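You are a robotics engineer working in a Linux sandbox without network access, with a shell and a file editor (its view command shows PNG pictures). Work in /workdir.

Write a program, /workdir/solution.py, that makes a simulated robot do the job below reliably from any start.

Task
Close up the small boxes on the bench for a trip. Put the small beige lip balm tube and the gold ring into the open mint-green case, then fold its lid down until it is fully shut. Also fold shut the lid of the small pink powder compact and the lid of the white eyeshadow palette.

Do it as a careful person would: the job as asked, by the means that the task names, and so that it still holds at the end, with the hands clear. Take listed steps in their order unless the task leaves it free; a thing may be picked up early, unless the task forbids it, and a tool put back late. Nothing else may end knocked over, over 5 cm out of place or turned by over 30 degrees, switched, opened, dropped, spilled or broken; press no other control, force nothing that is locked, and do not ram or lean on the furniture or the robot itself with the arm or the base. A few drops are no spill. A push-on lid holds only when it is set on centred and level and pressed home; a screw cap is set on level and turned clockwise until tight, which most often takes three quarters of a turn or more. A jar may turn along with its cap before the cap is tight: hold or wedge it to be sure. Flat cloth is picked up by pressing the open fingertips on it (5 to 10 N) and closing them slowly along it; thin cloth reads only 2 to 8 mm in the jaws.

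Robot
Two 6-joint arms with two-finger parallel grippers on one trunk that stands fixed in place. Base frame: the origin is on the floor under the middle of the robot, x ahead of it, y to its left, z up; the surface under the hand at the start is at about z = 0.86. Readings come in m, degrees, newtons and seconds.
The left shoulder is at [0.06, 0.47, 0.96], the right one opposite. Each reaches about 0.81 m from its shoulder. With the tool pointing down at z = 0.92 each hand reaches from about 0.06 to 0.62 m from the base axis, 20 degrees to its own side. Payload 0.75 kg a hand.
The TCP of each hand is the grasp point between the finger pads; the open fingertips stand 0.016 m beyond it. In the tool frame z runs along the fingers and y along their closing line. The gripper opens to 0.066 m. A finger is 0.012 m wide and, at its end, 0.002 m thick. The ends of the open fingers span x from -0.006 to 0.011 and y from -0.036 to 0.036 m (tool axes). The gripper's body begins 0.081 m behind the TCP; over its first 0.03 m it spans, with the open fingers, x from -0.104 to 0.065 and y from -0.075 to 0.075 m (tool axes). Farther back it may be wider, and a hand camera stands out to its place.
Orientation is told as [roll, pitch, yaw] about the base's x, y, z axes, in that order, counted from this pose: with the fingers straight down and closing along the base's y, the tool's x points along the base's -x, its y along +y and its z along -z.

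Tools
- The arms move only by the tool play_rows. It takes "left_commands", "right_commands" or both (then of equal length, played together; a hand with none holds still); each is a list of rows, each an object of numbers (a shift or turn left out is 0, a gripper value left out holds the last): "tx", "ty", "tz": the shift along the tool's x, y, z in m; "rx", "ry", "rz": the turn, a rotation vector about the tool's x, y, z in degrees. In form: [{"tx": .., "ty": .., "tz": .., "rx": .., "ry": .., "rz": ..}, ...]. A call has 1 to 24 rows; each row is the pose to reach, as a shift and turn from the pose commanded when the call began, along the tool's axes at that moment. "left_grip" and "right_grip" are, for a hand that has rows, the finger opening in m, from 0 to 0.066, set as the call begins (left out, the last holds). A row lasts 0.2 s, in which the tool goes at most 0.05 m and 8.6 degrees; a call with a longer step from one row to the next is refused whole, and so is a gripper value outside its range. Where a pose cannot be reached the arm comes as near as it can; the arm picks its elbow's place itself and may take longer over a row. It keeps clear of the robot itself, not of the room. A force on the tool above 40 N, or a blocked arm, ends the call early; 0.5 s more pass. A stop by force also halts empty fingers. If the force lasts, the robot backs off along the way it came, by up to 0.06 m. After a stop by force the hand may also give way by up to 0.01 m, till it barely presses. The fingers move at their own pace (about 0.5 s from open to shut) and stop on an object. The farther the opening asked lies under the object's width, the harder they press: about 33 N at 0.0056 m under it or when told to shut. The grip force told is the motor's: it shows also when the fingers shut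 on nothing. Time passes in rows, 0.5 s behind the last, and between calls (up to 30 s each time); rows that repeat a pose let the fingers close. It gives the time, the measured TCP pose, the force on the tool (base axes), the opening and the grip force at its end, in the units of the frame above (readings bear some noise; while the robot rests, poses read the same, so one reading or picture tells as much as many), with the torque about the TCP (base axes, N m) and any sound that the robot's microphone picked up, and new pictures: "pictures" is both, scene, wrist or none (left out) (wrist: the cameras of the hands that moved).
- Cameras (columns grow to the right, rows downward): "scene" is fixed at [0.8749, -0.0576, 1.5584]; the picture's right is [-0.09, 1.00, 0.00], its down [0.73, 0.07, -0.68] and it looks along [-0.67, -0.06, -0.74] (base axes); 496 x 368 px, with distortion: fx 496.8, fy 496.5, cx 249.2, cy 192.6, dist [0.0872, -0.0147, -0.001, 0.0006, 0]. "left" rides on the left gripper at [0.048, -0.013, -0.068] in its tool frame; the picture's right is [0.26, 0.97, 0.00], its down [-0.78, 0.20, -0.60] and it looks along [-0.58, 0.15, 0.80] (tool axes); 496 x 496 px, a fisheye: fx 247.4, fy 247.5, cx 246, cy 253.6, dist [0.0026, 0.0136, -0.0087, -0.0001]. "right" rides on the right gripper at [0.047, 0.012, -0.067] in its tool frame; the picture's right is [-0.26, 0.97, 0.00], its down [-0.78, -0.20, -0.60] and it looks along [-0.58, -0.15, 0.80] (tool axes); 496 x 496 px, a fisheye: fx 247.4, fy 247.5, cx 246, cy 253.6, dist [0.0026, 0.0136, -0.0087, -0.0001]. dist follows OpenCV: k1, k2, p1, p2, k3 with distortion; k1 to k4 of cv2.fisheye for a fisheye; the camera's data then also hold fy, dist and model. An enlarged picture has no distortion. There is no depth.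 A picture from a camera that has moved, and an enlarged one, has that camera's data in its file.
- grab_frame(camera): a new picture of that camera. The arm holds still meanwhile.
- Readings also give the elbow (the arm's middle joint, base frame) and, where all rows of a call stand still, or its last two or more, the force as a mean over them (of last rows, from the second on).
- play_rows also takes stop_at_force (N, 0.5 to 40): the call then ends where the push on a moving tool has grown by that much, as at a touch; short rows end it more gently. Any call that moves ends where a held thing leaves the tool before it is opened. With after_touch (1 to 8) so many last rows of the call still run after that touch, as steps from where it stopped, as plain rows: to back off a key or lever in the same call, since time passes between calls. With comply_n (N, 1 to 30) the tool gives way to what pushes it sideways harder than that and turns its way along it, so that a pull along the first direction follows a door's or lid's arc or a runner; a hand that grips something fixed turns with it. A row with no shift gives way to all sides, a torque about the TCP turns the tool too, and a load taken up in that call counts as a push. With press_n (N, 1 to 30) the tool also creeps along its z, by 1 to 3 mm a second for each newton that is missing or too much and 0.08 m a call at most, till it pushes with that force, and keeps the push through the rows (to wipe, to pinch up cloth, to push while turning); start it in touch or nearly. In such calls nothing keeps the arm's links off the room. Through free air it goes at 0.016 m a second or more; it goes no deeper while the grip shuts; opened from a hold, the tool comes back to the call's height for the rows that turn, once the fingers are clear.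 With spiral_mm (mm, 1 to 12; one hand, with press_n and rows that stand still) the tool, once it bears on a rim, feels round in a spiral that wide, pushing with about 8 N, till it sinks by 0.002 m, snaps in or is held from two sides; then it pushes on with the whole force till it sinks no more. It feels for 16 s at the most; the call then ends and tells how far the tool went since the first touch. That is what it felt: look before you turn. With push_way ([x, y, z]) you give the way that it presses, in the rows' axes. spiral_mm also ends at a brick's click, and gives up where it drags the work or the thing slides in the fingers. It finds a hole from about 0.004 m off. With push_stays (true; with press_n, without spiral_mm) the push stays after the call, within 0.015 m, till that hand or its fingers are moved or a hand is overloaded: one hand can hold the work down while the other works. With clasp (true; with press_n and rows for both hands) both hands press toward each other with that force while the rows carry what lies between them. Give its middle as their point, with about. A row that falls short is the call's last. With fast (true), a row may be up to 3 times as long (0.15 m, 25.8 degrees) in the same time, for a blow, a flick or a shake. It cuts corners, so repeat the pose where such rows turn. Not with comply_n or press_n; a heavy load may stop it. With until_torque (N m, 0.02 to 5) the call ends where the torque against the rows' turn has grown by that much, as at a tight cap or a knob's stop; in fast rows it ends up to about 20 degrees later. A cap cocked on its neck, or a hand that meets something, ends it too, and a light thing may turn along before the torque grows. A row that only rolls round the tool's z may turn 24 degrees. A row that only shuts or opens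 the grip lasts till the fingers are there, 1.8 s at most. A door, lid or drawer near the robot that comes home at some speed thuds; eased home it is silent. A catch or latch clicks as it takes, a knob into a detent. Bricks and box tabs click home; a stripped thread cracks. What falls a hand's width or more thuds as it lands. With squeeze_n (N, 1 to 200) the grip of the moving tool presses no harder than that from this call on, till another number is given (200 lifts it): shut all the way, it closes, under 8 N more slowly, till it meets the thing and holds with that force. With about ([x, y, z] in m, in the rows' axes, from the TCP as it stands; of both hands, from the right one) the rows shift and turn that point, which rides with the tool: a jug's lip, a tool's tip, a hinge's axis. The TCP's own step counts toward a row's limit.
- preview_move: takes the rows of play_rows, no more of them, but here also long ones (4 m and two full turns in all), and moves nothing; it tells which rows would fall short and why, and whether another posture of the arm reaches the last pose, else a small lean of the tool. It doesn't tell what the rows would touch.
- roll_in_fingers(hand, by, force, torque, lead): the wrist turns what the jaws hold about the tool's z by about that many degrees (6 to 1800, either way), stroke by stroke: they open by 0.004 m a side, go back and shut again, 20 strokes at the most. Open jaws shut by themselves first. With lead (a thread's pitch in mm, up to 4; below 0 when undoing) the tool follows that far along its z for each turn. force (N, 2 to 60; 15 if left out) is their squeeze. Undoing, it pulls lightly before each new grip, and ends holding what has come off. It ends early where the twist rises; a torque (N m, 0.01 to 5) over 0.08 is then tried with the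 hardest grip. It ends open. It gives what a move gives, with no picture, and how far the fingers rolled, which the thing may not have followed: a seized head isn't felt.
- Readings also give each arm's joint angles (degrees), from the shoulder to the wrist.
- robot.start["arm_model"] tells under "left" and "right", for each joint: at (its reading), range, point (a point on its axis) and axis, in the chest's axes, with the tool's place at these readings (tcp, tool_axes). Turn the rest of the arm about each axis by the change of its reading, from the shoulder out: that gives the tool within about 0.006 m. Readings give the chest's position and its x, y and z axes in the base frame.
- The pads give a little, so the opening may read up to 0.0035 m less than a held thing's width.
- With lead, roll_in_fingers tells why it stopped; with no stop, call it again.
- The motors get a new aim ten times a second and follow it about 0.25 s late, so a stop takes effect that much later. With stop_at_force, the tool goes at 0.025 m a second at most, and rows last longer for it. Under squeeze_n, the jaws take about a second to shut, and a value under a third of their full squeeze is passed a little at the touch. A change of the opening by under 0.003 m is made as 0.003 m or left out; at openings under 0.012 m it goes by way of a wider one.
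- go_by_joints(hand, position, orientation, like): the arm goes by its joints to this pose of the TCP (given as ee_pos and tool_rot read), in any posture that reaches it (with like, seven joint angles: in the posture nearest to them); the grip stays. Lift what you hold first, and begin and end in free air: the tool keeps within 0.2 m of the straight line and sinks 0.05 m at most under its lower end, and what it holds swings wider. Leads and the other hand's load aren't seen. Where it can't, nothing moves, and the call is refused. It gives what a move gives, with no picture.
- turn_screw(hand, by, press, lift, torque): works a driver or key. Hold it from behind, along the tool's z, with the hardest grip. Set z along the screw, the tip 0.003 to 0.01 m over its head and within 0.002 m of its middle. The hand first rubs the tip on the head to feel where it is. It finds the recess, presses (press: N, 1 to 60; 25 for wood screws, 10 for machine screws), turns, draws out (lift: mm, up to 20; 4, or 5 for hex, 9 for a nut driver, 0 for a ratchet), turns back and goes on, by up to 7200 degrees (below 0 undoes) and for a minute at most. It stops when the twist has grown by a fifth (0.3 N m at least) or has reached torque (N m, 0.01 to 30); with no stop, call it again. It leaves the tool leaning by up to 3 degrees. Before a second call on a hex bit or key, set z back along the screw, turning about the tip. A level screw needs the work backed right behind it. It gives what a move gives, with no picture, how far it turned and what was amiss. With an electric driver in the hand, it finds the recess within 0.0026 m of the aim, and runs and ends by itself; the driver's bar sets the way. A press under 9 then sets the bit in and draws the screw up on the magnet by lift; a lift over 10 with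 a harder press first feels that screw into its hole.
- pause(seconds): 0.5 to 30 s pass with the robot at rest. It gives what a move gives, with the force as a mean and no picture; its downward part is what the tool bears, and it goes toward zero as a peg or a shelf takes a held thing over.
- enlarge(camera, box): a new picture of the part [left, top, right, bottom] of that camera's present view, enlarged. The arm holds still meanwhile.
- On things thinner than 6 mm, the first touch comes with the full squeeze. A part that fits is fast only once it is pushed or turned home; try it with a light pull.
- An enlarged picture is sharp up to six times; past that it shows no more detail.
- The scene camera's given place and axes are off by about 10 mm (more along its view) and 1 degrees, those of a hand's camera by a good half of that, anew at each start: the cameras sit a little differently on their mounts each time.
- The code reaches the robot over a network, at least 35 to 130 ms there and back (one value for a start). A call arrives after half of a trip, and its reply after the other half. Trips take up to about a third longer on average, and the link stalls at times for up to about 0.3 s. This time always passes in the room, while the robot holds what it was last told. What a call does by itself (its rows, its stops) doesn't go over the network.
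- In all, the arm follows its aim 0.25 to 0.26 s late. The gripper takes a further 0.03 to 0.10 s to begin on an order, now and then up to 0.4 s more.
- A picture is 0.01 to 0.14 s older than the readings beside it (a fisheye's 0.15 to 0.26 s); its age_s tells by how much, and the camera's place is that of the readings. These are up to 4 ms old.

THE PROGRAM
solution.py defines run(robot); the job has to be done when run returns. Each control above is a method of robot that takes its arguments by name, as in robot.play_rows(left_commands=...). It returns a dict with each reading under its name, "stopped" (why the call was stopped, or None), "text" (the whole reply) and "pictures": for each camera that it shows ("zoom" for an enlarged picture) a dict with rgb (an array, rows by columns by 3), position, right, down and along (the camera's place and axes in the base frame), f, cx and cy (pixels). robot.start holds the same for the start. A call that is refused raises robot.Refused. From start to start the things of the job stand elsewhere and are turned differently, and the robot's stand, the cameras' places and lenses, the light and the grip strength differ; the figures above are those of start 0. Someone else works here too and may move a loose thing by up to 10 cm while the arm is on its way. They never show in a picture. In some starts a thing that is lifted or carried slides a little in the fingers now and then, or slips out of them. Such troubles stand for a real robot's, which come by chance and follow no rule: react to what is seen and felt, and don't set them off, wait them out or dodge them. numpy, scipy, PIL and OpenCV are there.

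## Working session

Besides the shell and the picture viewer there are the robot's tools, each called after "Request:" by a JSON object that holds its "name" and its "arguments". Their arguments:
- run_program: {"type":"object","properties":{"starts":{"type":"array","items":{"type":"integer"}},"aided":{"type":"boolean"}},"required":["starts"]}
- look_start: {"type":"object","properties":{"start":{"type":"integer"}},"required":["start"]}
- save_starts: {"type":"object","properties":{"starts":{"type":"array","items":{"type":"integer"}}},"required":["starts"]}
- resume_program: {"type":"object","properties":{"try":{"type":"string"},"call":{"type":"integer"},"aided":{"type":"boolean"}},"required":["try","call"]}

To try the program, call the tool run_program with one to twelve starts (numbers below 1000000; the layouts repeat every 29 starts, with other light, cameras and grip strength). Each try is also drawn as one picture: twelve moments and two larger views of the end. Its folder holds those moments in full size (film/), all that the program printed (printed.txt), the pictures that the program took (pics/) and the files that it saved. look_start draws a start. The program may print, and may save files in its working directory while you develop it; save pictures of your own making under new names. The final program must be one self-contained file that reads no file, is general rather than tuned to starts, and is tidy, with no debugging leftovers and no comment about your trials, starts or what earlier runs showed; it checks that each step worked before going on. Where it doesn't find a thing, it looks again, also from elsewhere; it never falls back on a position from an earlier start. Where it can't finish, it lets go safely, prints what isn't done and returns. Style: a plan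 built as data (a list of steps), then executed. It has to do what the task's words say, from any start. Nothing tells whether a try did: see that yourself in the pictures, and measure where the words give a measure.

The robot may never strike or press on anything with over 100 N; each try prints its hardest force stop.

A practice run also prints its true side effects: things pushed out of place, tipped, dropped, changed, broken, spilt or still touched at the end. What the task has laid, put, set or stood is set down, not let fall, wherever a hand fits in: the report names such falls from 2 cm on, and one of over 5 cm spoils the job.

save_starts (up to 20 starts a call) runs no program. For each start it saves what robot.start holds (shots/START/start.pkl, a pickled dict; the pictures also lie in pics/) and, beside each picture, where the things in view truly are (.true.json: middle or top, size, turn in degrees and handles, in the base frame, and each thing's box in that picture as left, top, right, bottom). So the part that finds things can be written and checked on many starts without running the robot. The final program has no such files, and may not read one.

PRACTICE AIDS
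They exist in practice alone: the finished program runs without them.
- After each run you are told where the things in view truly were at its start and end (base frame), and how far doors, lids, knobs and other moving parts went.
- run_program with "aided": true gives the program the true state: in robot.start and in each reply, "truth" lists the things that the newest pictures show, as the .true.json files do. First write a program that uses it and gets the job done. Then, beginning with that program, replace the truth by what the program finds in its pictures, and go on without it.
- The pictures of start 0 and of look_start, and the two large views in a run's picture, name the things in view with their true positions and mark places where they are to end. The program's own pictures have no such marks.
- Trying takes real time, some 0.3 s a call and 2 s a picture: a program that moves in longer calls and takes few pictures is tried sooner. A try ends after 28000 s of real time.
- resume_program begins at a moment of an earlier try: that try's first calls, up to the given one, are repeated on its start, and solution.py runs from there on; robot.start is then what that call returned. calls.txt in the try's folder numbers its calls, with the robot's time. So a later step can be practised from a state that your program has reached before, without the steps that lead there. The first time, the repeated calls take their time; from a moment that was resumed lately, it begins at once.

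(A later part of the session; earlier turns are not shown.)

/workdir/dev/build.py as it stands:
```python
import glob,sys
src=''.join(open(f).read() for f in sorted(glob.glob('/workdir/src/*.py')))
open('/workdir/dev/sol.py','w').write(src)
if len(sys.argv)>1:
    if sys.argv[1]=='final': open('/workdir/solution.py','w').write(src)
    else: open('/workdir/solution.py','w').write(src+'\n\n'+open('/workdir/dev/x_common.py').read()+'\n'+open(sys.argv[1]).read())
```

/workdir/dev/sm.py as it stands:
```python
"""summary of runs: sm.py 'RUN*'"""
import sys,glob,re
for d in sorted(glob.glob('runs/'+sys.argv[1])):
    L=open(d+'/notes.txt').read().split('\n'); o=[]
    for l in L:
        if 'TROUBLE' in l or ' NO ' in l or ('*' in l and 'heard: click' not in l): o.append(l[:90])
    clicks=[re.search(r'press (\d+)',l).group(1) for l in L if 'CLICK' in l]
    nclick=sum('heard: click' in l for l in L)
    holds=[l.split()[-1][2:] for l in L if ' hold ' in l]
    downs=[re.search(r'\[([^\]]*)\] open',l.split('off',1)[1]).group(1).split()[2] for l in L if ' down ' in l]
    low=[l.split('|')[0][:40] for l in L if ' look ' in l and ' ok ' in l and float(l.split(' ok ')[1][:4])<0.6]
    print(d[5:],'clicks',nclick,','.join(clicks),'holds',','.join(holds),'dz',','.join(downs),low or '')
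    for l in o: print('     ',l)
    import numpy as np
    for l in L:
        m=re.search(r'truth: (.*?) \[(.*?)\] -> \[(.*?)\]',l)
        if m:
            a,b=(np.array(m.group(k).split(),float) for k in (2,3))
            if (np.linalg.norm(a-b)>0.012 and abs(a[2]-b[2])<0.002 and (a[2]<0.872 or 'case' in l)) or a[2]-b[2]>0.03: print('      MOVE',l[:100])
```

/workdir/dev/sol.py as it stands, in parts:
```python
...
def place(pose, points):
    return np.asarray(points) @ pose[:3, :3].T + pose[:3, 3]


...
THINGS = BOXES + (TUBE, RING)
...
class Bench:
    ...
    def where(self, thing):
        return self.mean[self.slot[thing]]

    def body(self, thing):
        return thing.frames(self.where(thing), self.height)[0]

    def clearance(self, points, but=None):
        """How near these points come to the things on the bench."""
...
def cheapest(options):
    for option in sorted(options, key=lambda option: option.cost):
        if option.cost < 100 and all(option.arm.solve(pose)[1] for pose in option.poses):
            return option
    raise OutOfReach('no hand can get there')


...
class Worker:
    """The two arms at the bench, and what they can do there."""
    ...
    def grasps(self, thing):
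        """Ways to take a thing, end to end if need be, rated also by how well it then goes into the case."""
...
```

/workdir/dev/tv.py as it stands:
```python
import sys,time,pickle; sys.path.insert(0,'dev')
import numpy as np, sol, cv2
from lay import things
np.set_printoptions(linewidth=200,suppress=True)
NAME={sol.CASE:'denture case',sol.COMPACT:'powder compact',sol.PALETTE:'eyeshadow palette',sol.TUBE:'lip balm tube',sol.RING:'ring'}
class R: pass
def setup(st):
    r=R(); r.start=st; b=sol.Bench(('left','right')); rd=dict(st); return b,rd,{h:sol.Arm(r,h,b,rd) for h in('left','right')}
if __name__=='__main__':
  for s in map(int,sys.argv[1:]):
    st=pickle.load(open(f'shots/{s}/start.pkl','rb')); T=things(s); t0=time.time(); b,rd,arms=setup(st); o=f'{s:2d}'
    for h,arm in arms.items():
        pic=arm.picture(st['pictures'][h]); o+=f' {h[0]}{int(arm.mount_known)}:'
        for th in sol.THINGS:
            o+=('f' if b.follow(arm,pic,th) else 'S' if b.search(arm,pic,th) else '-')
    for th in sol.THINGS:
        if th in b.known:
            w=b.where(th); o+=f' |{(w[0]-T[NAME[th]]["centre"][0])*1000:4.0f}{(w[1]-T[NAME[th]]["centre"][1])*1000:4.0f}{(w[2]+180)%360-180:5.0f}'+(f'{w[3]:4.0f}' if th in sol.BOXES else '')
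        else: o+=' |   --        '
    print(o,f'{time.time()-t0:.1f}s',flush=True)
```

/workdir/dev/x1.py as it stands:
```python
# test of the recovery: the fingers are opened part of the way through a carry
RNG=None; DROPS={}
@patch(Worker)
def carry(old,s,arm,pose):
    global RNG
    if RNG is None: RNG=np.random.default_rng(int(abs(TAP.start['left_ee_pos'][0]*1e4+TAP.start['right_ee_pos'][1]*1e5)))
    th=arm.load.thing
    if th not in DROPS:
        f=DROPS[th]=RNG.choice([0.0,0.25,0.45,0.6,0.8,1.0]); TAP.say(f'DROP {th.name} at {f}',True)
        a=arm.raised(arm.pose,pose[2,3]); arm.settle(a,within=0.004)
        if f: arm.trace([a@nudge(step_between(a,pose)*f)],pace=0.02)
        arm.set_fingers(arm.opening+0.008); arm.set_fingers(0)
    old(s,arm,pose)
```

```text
truly, at the start (base frame, m): lip balm tube middle [0.3, -0.032, 0.87], turned -90.0 degrees; denture case middle [0.4, 0.05, 0.88], turned -90.0 degrees; ring middle [0.308, 0.13, 0.863], turned -90.0 degrees; denture case lid middle [0.448, 0.05, 0.938], turned to 100.0 degrees (shut 0.0, open 105.0); pink powder compact lid middle [0.439, -0.15, 0.901], turned to 100.0 degrees (shut 0.0, open 115.0); white eyeshadow palette lid middle [0.444, 0.25, 0.905], turned to 100.0 degrees (shut 0.0, open 115.0); eyeshadow palette middle [0.4, 0.25, 0.865], turned -90.0 degrees; powder compact middle [0.4, -0.15, 0.865], turned -90.0 degrees; straightening brush middle [0.549, 0.225, 0.877], turned -84.0 degrees; straightening brush switch middle [0.544, 0.28, 0.89], slid to 0.0 (shut 0.0, open 0.012); measuring jug middle [0.568, -0.02, 0.925], turned -120.0 degrees; gel brush middle [0.525, -0.195, 0.865], turned -86.0 degrees; pendant middle [0.655, 0.16, 0.864], turned 82.0 degrees; honey wax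 tin middle [0.621, -0.194, 0.89], turned -110.0 degrees; heated roller middle [0.65, 0.32, 0.891], turned -90.0 degrees; heated roller middle [0.67, 0.27, 0.891], turned -90.0 degrees
truly, at the end (base frame, m): denture case middle [0.4, 0.054, 0.88], turned -90.0 degrees; denture case lid middle [0.399, 0.054, 0.904], turned to -0.0 degrees (shut 0.0, open 105.0); pink powder compact lid middle [0.387, -0.153, 0.873], turned to -0.0 degrees (shut 0.0, open 115.0); white eyeshadow palette lid middle [0.396, 0.25, 0.873], turned to -0.0 degrees (shut 0.0, open 115.0); eyeshadow palette middle [0.397, 0.25, 0.865], turned -89.0 degrees; curling wand switch middle [0.548, 0.533, 0.896], slid to -0.0 (shut 0.0, open 0.012); buffing bit middle [0.553, -0.455, 0.871], turned to 0.0 degrees (shut 0.0, open 360.0); straightening brush switch middle [0.544, 0.28, 0.89], slid to 0.0 (shut 0.0, open 0.012); nail tip stand middle [0.55, -0.37, 0.873], turned -90.0 degrees; nail buffer middle [0.539, -0.535, 0.872], turned 80.0 degrees; curling wand middle [0.545, 0.585, 0.877], turned 93.0 degrees; powder compact middle [0.388, -0.153, 0.865], turned -88.0 degrees; straightening brush middle [0.549, 0.225, 0.877], turned -84.0 degrees; gel brush middle [0.525, -0.195, 0.865], turned -86.0 degrees; nail polish cap middle [0.63, -0.56, 0.919], turned -74.0 degrees; nail polish cap middle [0.66, -0.51, 0.919], turned -91.0 degrees
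truly, parts that move: denture case lid turns from 0 (shut) to 105 (open) degrees: 100 at the start, -0 to 100.1 on the way, -0 at the end; pink powder compact lid turns from 0 (shut) to 115 (open) degrees: 100 at the start, -0 to 100 on the way, -0 at the end; white eyeshadow palette lid turns from 0 (shut) to 115 (open) degrees: 100 at the start, -0 to 100 on the way, -0 at the end; straightening brush switch slides from 0 (shut) to 12 (open) mm: 0 at the start, 0 to 0 on the way, 0 at the end; buffing bit turns from 0 (shut) to 360 (open) degrees: 0 at the start, 0 to 0 on the way, 0 at the end; ultrasonic start button slides from 0 (shut) to 3 (open) mm: -0 at the start, -0 to -0 on the way, -0 at the end; nail buffer switch slides from 0 (shut) to 12 (open) mm: 0 at the start, 0 to 0 on the way, 0 at the end; curling wand switch slides from 0 (shut) to 12 (open) mm: -0 at the start, -0 to -0 on the way, -0 at the end
All done.

start 216: the program ran to its end; ended at 325 s after 204 calls; force stops 0; side effects: none; picture: runs/029_start216/film.png
truly, at the start (base frame, m): lip balm tube middle [0.25, -0.132, 0.87], turned -90.0 degrees; denture case middle [0.35, -0.05, 0.88], turned -90.0 degrees; ring middle [0.258, 0.03, 0.863], turned -90.0 degrees; denture case lid middle [0.398, -0.05, 0.938], turned to 100.0 degrees (shut 0.0, open 105.0); pink powder compact lid middle [0.389, -0.25, 0.901], turned to 100.0 degrees (shut 0.0, open 115.0); white eyeshadow palette lid middle [0.394, 0.15, 0.905], turned to 100.0 degrees (shut 0.0, open 115.0); powder compact middle [0.35, -0.25, 0.865], turned -90.0 degrees; eyeshadow palette middle [0.35, 0.15, 0.865], turned -90.0 degrees; measuring jug middle [0.518, -0.12, 0.925], turned -120.0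 degrees; gel brush middle [0.475, -0.295, 0.865], turned -86.0 degrees; straightening brush middle [0.499, 0.125, 0.877], turned -84.0 degrees; honey wax tin middle [0.571, -0.294, 0.89], turned -110.0 degrees; pendant middle [0.605, 0.06, 0.864], turned 82.0 degrees; heated roller middle [0.6, 0.22, 0.891], turned -90.0 degrees; ultrasonic start button middle [0.677, -0.09, 0.887], slid to -0.0 (shut 0.0, open 0.003); heated roller middle [0.62, 0.17, 0.891], turned -90.0 degrees
truly, at the end (base frame, m): denture case middle [0.346, -0.054, 0.88], turned -90.0 degrees; denture case lid middle [0.345, -0.054, 0.904], turned to -0.0 degrees (shut 0.0, open 105.0); pink powder compact lid middle [0.345, -0.249, 0.873], turned to -0.0 degrees (shut 0.0, open 115.0); white eyeshadow palette lid middle [0.339, 0.154, 0.873], turned to -0.0 degrees (shut 0.0, open 115.0); powder compact middle [0.346, -0.249, 0.865], turned -89.0 degrees; curling wand middle [0.495, 0.485, 0.877], turned 93.0 degrees; nail tip stand middle [0.5, -0.47, 0.873], turned -90.0 degrees; gel brush middle [0.475, -0.295, 0.865], turned -86.0 degrees; buffing bit middle [0.503, -0.555, 0.871], turned to 0.0 degrees (shut 0.0, open 360.0); eyeshadow palette middle [0.34, 0.154, 0.865], turned -90.0 degrees; nail buffer middle [0.489, -0.635, 0.872], turned 80.0 degrees; straightening brush switch middle [0.494, 0.18, 0.89], slid to 0.0 (shut 0.0, open 0.012); nail tip stand middle [0.59, -0.46, 0.873], turned -86.0 degrees; honey wax tin middle [0.571, -0.294, 0.89], turned -110.0 degrees; nail polish cap middle [0.61, -0.61, 0.919], turned -91.0 degrees; nail gel pot middle [0.63, -0.375, 0.871], turned -90.0 degrees
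truly, parts that move: denture case lid turns from 0 (shut) to 105 (open) degrees: 100 at the start, -0 to 100.1 on the way, -0 at the end; pink powder compact lid turns from 0 (shut) to 115 (open) degrees: 100 at the start, -0 to 100 on the way, -0 at the end; white eyeshadow palette lid turns from 0 (shut) to 115 (open) degrees: 100 at the start, -0 to 100.2 on the way, -0 at the end; ultrasonic start button slides from 0 (shut) to 3 (open) mm: -0 at the start, -0 to -0 on the way, -0 at the end; straightening brush switch slides from 0 (shut) to 12 (open) mm: 0 at the start, 0 to 0 on the way, 0 at the end; buffing bit turns from 0 (shut) to 360 (open) degrees: 0 at the start, 0 to 0 on the way, 0 at the end; nail buffer switch slides from 0 (shut) to 12 (open) mm: 0 at the start, 0 to 0 on the way, 0 at the end; roller heater switch slides from 0 (shut) to 12 (open) mm: 0 at the start, 0 to 0 on the way, 0 at the end
All done.

start 217: the program ran to its end; ended at 368 s after 209 calls; force stops 0; side effects: none; picture: runs/029_start217/film.png
truly, at the start (base frame, m): lip balm tube middle [0.35, -0.132, 0.87], turned -90.0 degrees; denture case middle [0.45, -0.05, 0.88], turned -90.0 degrees; ring middle [0.358, 0.03, 0.863], turned -90.0 degrees; denture case lid middle [0.498, -0.05, 0.938], turned to 100.0 degrees (shut 0.0, open 105.0); pink powder compact lid middle [0.489, -0.25, 0.901], turned to 100.0 degrees (shut 0.0, open 115.0); white eyeshadow palette lid middle [0.494, 0.15, 0.905], turned to 100.0 degrees (shut 0.0, open 115.0); powder compact middle [0.45, -0.25, 0.865], turned -90.0 degrees; eyeshadow palette middle [0.45, 0.15, 0.865], turned -90.0 degrees; gel brush middle [0.575, -0.295, 0.865], turned -86.0 degrees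; measuring jug middle [0.618, -0.12, 0.925], turned -120.0 degrees; straightening brush middle [0.599, 0.125, 0.877], turned -84.0 degrees; honey wax tin middle [0.671, -0.294, 0.89], turned -110.0 degrees; nail tip stand middle [0.6, -0.47, 0.873], turned -90.0 degrees
truly, at the end (base frame, m): denture case middle [0.457, -0.046, 0.88], turned -90.0 degrees; denture case lid middle [0.456, -0.046, 0.904], turned to -0.0 degrees (shut 0.0, open 105.0); pink powder compact lid middle [0.444, -0.249, 0.873], turned to -0.0 degrees (shut 0.0, open 115.0); white eyeshadow palette lid middle [0.445, 0.151, 0.873], turned to -0.0 degrees (shut 0.0, open 115.0); powder compact middle [0.445, -0.249, 0.865], turned -89.0 degrees; curling wand middle [0.595, 0.485, 0.877], turned 93.0 degrees; eyeshadow palette middle [0.446, 0.151, 0.865], turned -90.0 degrees; nail tip stand middle [0.6, -0.47, 0.873], turned -90.0 degrees; gel brush middle [0.575, -0.295, 0.865], turned -86.0 degrees; buffing bit middle [0.603, -0.555, 0.871], turned to 0.0 degrees (shut 0.0, open 360.0); nail buffer middle [0.589, -0.635, 0.872], turned 80.0 degrees; straightening brush switch middle [0.594, 0.18, 0.89], slid to 0.0 (shut 0.0, open 0.012)
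truly, parts that move: denture case lid turns from 0 (shut) to 105 (open) degrees: 100 at the start, -0 to 100.1 on the way, -0 at the end; pink powder compact lid turns from 0 (shut) to 115 (open) degrees: 100 at the start, -0 to 100 on the way, -0 at the end; white eyeshadow palette lid turns from 0 (shut) to 115 (open) degrees: 100 at the start, -0 to 100 on the way, -0 at the end; curling wand switch slides from 0 (shut) to 12 (open) mm: -0 at the start, -0 to -0 on the way, -0 at the end; straightening brush switch slides from 0 (shut) to 12 (open) mm: 0 at the start, 0 to 0 on the way, 0 at the end; buffing bit turns from 0 (shut) to 360 (open) degrees: 0 at the start, 0 to 0 on the way, 0 at the end; nail buffer switch slides from 0 (shut) to 12 (open) mm: 0 at the start, 0 to 0 on the way, 0 at the end; ultrasonic cleaner lid turns from 0 (shut) to 100 (open) degrees: -0 at the start, -0 to -0 on the way, -0 at the end
All done.

start 218: the program ran to its end; ended at 331 s after 206 calls; force stops 0; side effects: none; picture: runs/029_start218/film.png
truly, at the start (base frame, m): lip balm tube middle [0.3, -0.132, 0.87], turned -90.0 degrees; denture case middle [0.4, -0.05, 0.88], turned -90.0 degrees; ring middle [0.308, 0.03, 0.863], turned -90.0 degrees; denture case lid middle [0.448, -0.05, 0.938], turned to 100.0 degrees (shut 0.0, open 105.0); pink powder compact lid middle [0.439, -0.25, 0.901], turned to 100.0 degrees (shut 0.0, open 115.0); white eyeshadow palette lid middle [0.444, 0.15, 0.905], turned to 100.0 degrees (shut 0.0, open 115.0); eyeshadow palette middle [0.4, 0.15, 0.865], turned -90.0 degrees; powder compact middle [0.4, -0.25, 0.865], turned -90.0 degrees; straightening brush middle [0.55, 0.125, 0.877], turned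 -84.0 degrees; straightening brush switch middle [0.544, 0.18, 0.89], slid to 0.0 (shut 0.0, open 0.012); measuring jug middle [0.568, -0.121, 0.925], turned -120.0 degrees; gel brush middle [0.525, -0.295, 0.865], turned -86.0 degrees; pendant middle [0.655, 0.06, 0.864], turned 82.0 degrees; honey wax tin middle [0.621, -0.294, 0.89], turned -110.0 degrees; heated roller middle [0.65, 0.22, 0.891], turned -90.0 degrees; heated roller middle [0.67, 0.17, 0.891], turned -90.0 degrees
truly, at the end (base frame, m): denture case middle [0.405, -0.047, 0.88], turned -89.0 degrees; denture case lid middle [0.404, -0.047, 0.904], turned to -0.0 degrees (shut 0.0, open 105.0); pink powder compact lid middle [0.392, -0.251, 0.873], turned to -0.0 degrees (shut 0.0, open 115.0); white eyeshadow palette lid middle [0.399, 0.149, 0.873], turned to -0.0 degrees (shut 0.0, open 115.0); powder compact middle [0.393, -0.251, 0.865], turned -89.0 degrees; curling wand middle [0.545, 0.485, 0.877], turned 93.0 degrees; nail tip stand middle [0.55, -0.47, 0.873], turned -90.0 degrees; gel brush middle [0.525, -0.295, 0.865], turned -86.0 degrees; eyeshadow palette middle [0.4, 0.149, 0.865], turned -89.0 degrees; buffing bit middle [0.553, -0.555, 0.871], turned to 0.0 degrees (shut 0.0, open 360.0); nail buffer middle [0.539, -0.635, 0.872], turned 80.0 degrees; straightening brush switch middle [0.544, 0.18, 0.89], slid to 0.0 (shut 0.0, open 0.012); nail tip stand middle [0.64, -0.46, 0.873], turned -86.0 degrees; honey wax tin middle [0.621, -0.294, 0.89], turned -110.0 degrees
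truly, parts that move: denture case lid turns from 0 (shut) to 105 (open) degrees: 100 at the start, -0 to 100.6 on the way, -0 at the end; pink powder compact lid turns from 0 (shut) to 115 (open) degrees: 100 at the start, -0 to 100 on the way, -0 at the end; white eyeshadow palette lid turns from 0 (shut) to 115 (open) degrees: 100 at the start, -0 to 100.6 on the way, -0 at the end; straightening brush switch slides from 0 (shut) to 12 (open) mm: 0 at the start, 0 to 0 on the way, 0 at the end; wax warmer dial turns from 0 (shut) to 140 (open) degrees: 0 at the start, 0 to 0 on the way, 0 at the end; buffing bit turns from 0 (shut) to 360 (open) degrees: 0 at the start, 0 to 0 on the way, 0 at the end; nail buffer switch slides from 0 (shut) to 12 (open) mm: 0 at the start, 0 to 0 on the way, 0 at the end; curling wand switch slides from 0 (shut) to 12 (open) mm: -0 at the start, -0 to -0 on the way, -0 at the end
All done.

start 219: the program ran to its end; ended at 314 s after 201 calls; force stops 0; side effects: none; picture: runs/029_start219/film.png
truly, at the start (base frame, m): lip balm tube middle [0.3, 0.018, 0.87], turned -90.0 degrees; denture case middle [0.4, 0.1, 0.88], turned -90.0 degrees; ring middle [0.308, 0.18, 0.863], turned -90.0 degrees; denture case lid middle [0.448, 0.1, 0.938], turned to 100.0 degrees (shut 0.0, open 105.0); pink powder compact lid middle [0.439, -0.1, 0.901], turned to 100.0 degrees (shut 0.0, open 115.0); white eyeshadow palette lid middle [0.444, 0.3, 0.905], turned to 100.0 degrees (shut 0.0, open 115.0); powder compact middle [0.4, -0.1, 0.865], turned -90.0 degrees; eyeshadow palette middle [0.4, 0.3, 0.865], turned -90.0 degrees; straightening brush switch middle [0.544, 0.33, 0.89], slid to 0.0 (shut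 0.0, open 0.012); straightening brush middle [0.55, 0.275, 0.877], turned -84.0 degrees; gel brush middle [0.525, -0.145, 0.865], turned -86.0 degrees; measuring jug middle [0.568, 0.029, 0.925], turned -120.0 degrees; heated roller middle [0.65, 0.37, 0.891], turned -90.0 degrees; pendant middle [0.655, 0.21, 0.864], turned 82.0 degrees; heated roller middle [0.67, 0.32, 0.891], turned -90.0 degrees; honey wax tin middle [0.621, -0.144, 0.89], turned -110.0 degrees
truly, at the end (base frame, m): denture case middle [0.399, 0.101, 0.88], turned -91.0 degrees; denture case lid middle [0.398, 0.101, 0.904], turned to -0.0 degrees (shut 0.0, open 105.0); pink powder compact lid middle [0.392, -0.098, 0.873], turned to -0.0 degrees (shut 0.0, open 115.0); white eyeshadow palette lid middle [0.399, 0.297, 0.873], turned to -0.0 degrees (shut 0.0, open 115.0); eyeshadow palette middle [0.4, 0.297, 0.865], turned -90.0 degrees; straightening brush switch middle [0.544, 0.33, 0.89], slid to 0.0 (shut 0.0, open 0.012); nail buffer middle [0.539, -0.485, 0.872], turned 80.0 degrees; buffing bit middle [0.553, -0.405, 0.871], turned to 0.0 degrees (shut 0.0, open 360.0); nail tip stand middle [0.55, -0.32, 0.873], turned -90.0 degrees; straightening brush middle [0.55, 0.275, 0.877], turned -84.0 degrees; curling wand middle [0.545, 0.635, 0.877], turned 93.0 degrees; nail polish cap middle [0.63, -0.51, 0.919], turned -74.0 degrees; powder compact middle [0.393, -0.098, 0.865], turned -88.0 degrees; nail polish bottle middle [0.63, -0.51, 0.883], turned -74.0 degrees; nail polish cap middle [0.66, -0.46, 0.919], turned -91.0 degrees; heated roller middle [0.65, 0.37, 0.891], turned -90.0 degrees
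truly, parts that move: denture case lid turns from 0 (shut) to 105 (open) degrees: 100 at the start, -0 to 100.1 on the way, -0 at the end; pink powder compact lid turns from 0 (shut) to 115 (open) degrees: 100 at the start, -0 to 100 on the way, -0 at the end; white eyeshadow palette lid turns from 0 (shut) to 115 (open) degrees: 100 at the start, -0 to 101.1 on the way, -0 at the end; straightening brush switch slides from 0 (shut) to 12 (open) mm: 0 at the start, 0 to 0 on the way, 0 at the end; curling wand switch slides from 0 (shut) to 12 (open) mm: -0 at the start, -0 to -0 on the way, -0 at the end; buffing bit turns from 0 (shut) to 360 (open) degrees: 0 at the start, 0 to 0 on the way, 0 at the end; ultrasonic cleaner lid turns from 0 (shut) to 100 (open) degrees: -0 at the start, -0 to -0 on the way, -0 at the end; ultrasonic start button slides from 0 (shut) to 3 (open) mm: -0 at the start, -0 to -0 on the way, -0 at the end
All done.
```

```bash
cd /workdir; python3 dev/sm.py '029*' | grep -v "lip  NO" | cut -c1-150; for s in 208 209 212; do grep -E "look . ring" runs/029_start$s/notes.txt | cut -c1-80; done; grep -E "press|down" runs/029_start209/notes.txt | sed -n 5,13p
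cat > dev/inside.py <<'E'
"""the case just before its lid is shut, for each try"""
import sys,glob,pickle,cv2,numpy as np
tiles=[]
for d in sorted(sum((glob.glob('runs/'+a) for a in sys.argv[1:]),[])):
    log=pickle.load(open(d+'/log.pkl','rb')); l=[l for l in open(d+'/notes.txt') if 'contents' in l][-1]; k=int(l[1:l.index(']')])
    im=np.uint8(list(log[k][2]['pictures'].values())[0]['rgb'])[40:260,130:370,::-1].copy()
    cv2.putText(im,d[-3:],(3,16),0,.6,(255,0,0),2); tiles.append(im)
while len(tiles)%6: tiles.append(tiles[0]*0)
cv2.imwrite('dev/m.png',np.vstack([np.hstack(tiles[i:i+6]) for i in range(0,len(tiles),6)]))
E
python3 dev/inside.py '029*'
```

```text
029_start208 clicks 3 16,8,16 holds 022,0217,0217,0217 dz -0.7,-0.2,2.1,-1.,3.5,3.2,2.7 
      [56] TROUBLE the gold ring is not where it was
029_start209 clicks 3 19,8,16 holds 0219,0219,0219,0216 dz -0.3,-0.4,1.3,-0.3,3.7,3.4,3.6 
      [60] TROUBLE the gold ring is not where it was
      [137] TROUBLE stopped in row 8 (right hand): the force on the tool passed its limit at 40 
029_start210 clicks 3 19,16,8 holds 0218,0218,0218,0218 dz -0.1,-0.3,4.4,0.6,3.5,2.3,5.3 
      [4] look r dent NO 0.83F 11s h0.3 |powd 452 -207 h-3 lid 106.4/None |lip  357 -86 h-92 |ri
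      [8] look l dent NO 0.86F 8s h0.1 |eyes 452 198 h-1 lid 99.6/None
029_start211 clicks 3 12,12,8 holds 0218,0218,0218,0218 dz 0.1,0.4,0.8,-0.1,3.2,1.7,-0.3 
029_start212 clicks 3 12,12,16 holds 0219,0219,0231,0231 dz 1.6,-0.2,1.6,0.1,0.9,3.7,3. 
      [62] TROUBLE the gold ring is not where it was
029_start213 clicks 3 16,16,16 holds 022,022,022,022 dz -1.6,0.1,-0.1,-0.4,0.9,1.7,0.5 
029_start214 clicks 3 19,8,8 holds 022,022,022,0217 dz -1.6,0.2,0.4,0.1,3.2,1.9,0.8 
      [4] look r dent NO 0.97F 11s h0.6 |powd 456 -145 h0 lid 107.2/None |lip  356 -29 h-90 |rin
029_start215 clicks 3 16,19,8 holds 022,0217,0217,0217 dz -1.5,-0.4,0.4,-0.8,3.5,4.5,3.2 
      [4] look r dent NO 0.94F 11s h0.1 |powd 399 -152 h-1 lid 99.6/None |lip  302 -33 h-91
029_start216 clicks 3 16,12,12 holds 0218,0218,0218,0218 dz -0.4,-0.1,1.5,2.2,6.3,5.,-0.8 
029_start217 clicks 3 16,12,8 holds 0218,0217,0218,0218 dz -0.4,-0.3,-0.3,0.2,2.2,0.8,-2.2 
      [164] look r eyes NO 0.87F 5s h3.9
029_start218 clicks 3 16,12,12 holds 0218,0218,0221,0218 dz -1.7,0.2,0.6,0.2,3.,1.5,-0.5 
029_start219 clicks 3 16,16 holds 0218,0218,0218,0218 dz 0.3,-0.2,1.8,0.2,3.1,3.8 
      [4] look r dent NO 0.94F 11s h0.4 |powd 409 -101 h-3 lid 99.5/None |lip  315 20 h-93
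[49] look l ring ok 0.80 4s h2.8 |eyes 453 149 h-0 lid 105.9/None |ring 362 30 h
[54] look r ring ok 0.87 0s h2.9 |ring 361 30 h-180
[56] look r ring ok 0.80F 1s h2.8 |ring 371 66 h179
[65] look l ring ok 0.92 0s h3.0 |ring 386 116 h177
[69] look l ring ok 0.87 0s h2.0 |ring 389 116 h177
[71] look l ring ok 0.78 0s h1.7 |ring 389 116 h177
[53] look l ring ok 0.86 0s h-0.4 |ring 266 33 h-180
[58] look r ring ok 0.88 0s h-0.4 |ring 265 31 h179
[60] look r ring ok 0.75F 1s h-0.4 |ring 270 -60 h178
[68] look r ring ok 0.85 0s h-0.7 |ring 269 -59 h178
[72] look r ring ok 0.74 0s h-0.3 |ring 269 -59 h178
[74] look r ring ok 0.76 0s h0.3 |ring 269 -59 h178
[56] look l ring ok 0.88 4s h-1.7 |ring 312 78 h179
[60] look l ring ok 0.82 0s h-1.4 |ring 312 78 h180
[62] look l ring ok 0.80F 2s h-1.2 |ring 273 147 h-178
[72] look l ring ok 0.88 0s h-1.4 |ring 274 147 h-177
[76] look l ring ok 0.87 0s h-1.3 |ring 274 146 h-178
[78] look l ring ok 0.80 0s h-1.2 |ring 274 146 h-178
[133]   down r off [0.1 1.6 3.7] open 0.0
[134]   press 8 F [0.0, -0.3, 11.2] 
[135]   press 12 F [2.1, 5.6, 16.1] 
[136]   press 16 F [5.3, 10.8, 21.4] 
[137]   press 19 F [3.6, 6.7, 1.5] CLICK
[175]   down r off [-1.1 -0.4  3.4] open 0.0
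[176]   press 8 F [1.1, 0.0, 7.5] CLICK
[215]   down l off [ 0.5 -0.5  3.6] open 0.0
[216]   press 8 F [0.8, -0.4, 13.3] 
```

View /workdir/dev/m.png

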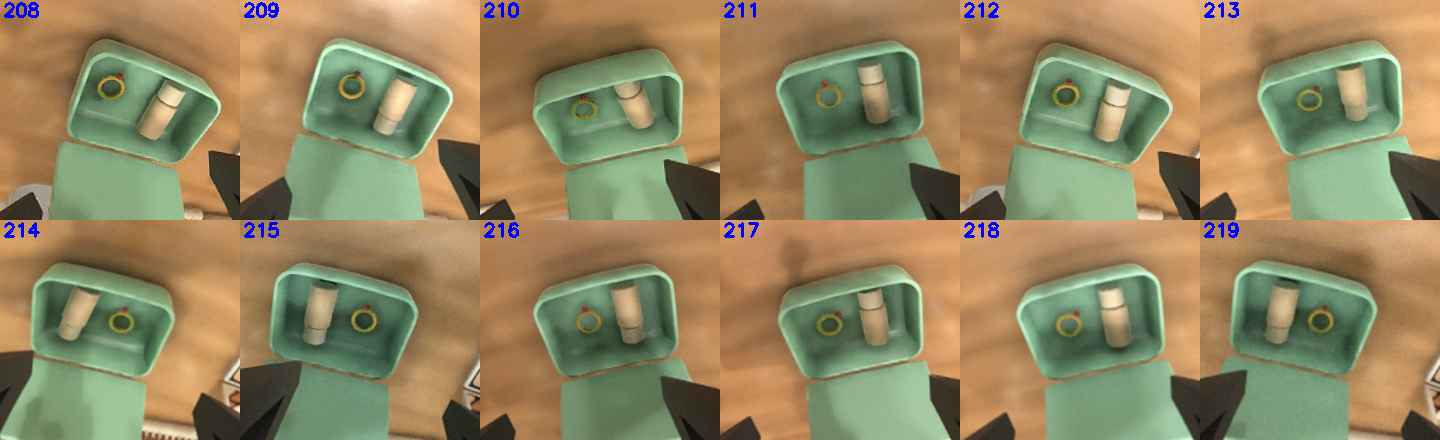

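```bash
cd /workdir; cat > dev/moved.py <<'E'
"""can a thing that was moved by up to 10 cm be taken?  map: . fine, o costly, X no way, # not free"""
import sys,pickle,glob; sys.path.insert(0,'dev')
from tr import *
log=pickle.load(open(sorted(glob.glob('runs/029*'))[0]+'/log.pkl','rb'))
class R: start=log[0][2]
w=sol.Worker(R); b=w.bench
REL={sol.CASE:(0,0,0),sol.COMPACT:(0,-.2,0),sol.PALETTE:(0,.2,0),sol.TUBE:(-.1,-.082,-90),sol.RING:(-.092,.08,180)}
th=sol.THINGS[int(sys.argv[1])]; maps=[]
for cx,cy in ((.35,-.1),(.35,0),(.4,.1),(.45,.05),(.5,-.1),(.5,0)):
    for t,r in REL.items(): b.mean[b.slot[t][:3]]=np.add(r,(cx,cy,0))
    b.known=set(REL)-({sol.TUBE} if th is sol.RING else set()); w.stowed={sol.TUBE:0.017} if th is sol.RING else {}
    home=b.where(th).copy(); rows=[f'{cx},{cy}'.ljust(11)]
    for dx in np.arange(.1,-.101,-.02):
        o=''
        for dy in np.arange(.1,-.101,-.02):
            if np.hypot(dx,dy)>.101: o+=' '; continue
            b.mean[b.slot[th][:2]]=home[:2]+(dx,dy)
            if b.clearance(sol.place(b.body(th),th.points),but=th)<.003: o+='#'; continue
            try: c=sol.cheapest(w.grasps(th)); o+='.' if c.cost<8 else 'o'
            except sol.OutOfReach: o+='X'
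        rows.append(o)
    maps.append(rows)
for r in zip(*maps): print('  '.join(r))
E
export OMP_NUM_THREADS=1 OPENBLAS_NUM_THREADS=1; python3 dev/moved.py 3 > /tmp/a1.txt 2>&1 & python3 dev/moved.py 4 > /tmp/a2.txt 2>&1; wait; cat /tmp/a1.txt /tmp/a2.txt
```

```text
0.35,-0.1    0.35,0       0.4,0.1      0.45,0.05    0.5,-0.1     0.5,0      
     .            .            o            o            .            o     
  ##....#      ##....#      ##o...#      ##oooo#      ##....#      ##o...#  
 ####...##    ####...##    ####...##    ####o.o##    ####...##    ####..o## 
 ooo......    ooo......    oooo....o    oooo...oo    ooo......    oooo....o 
 .........    .........    .........    ...o...oo    .........    ooo...... 
...........  ...........  ...........  .........oo  ...........  ...........
 .........    .........    .........    ........o    .........    ......... 
 .........    .........    .........    .........    .........    ......... 
 .........    .........    .........    .........    .........    ......... 
  .......      .......      .......      .......      .......      .......  
     .            .            .            .            .            .     
0.35,-0.1    0.35,0       0.4,0.1      0.45,0.05    0.5,-0.1     0.5,0      
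     o            o            o            o            o            o     
  #o.o##o      #o..##o      #o..##o      #o..##o      #ooo##o      #ooo##o  
 ##...####    ##...####    ##...####    ##...####    ##..o####    ##...#### 
 .......##    .......##    .......##    .........    X......##    .......## 
 .........    .........    .........    .........    .........    ......... 
...........  ...........  ...........  ...........  o..........  ...........
 .........    .........    .........    .........    .........    ......... 
 .........    .........    .........    .........    .........    ......... 
 .........    .........    .........    .........    .........    ......... 
  .......      .......      .......      .......      .......      .......  
     .            .            .            .            .            .     
```

```bash
cd /workdir; sed -i 's/RNG.choice(\[0.0,0.25,0.45,0.6,0.8,1.0\])/round(RNG.uniform(0.4,0.8),2)/' dev/x1.py; echo 'PLAN[:]=PLAN[:3]' >> dev/x1.py; python3 dev/build.py dev/x1.py
```

```text
(no output)
```

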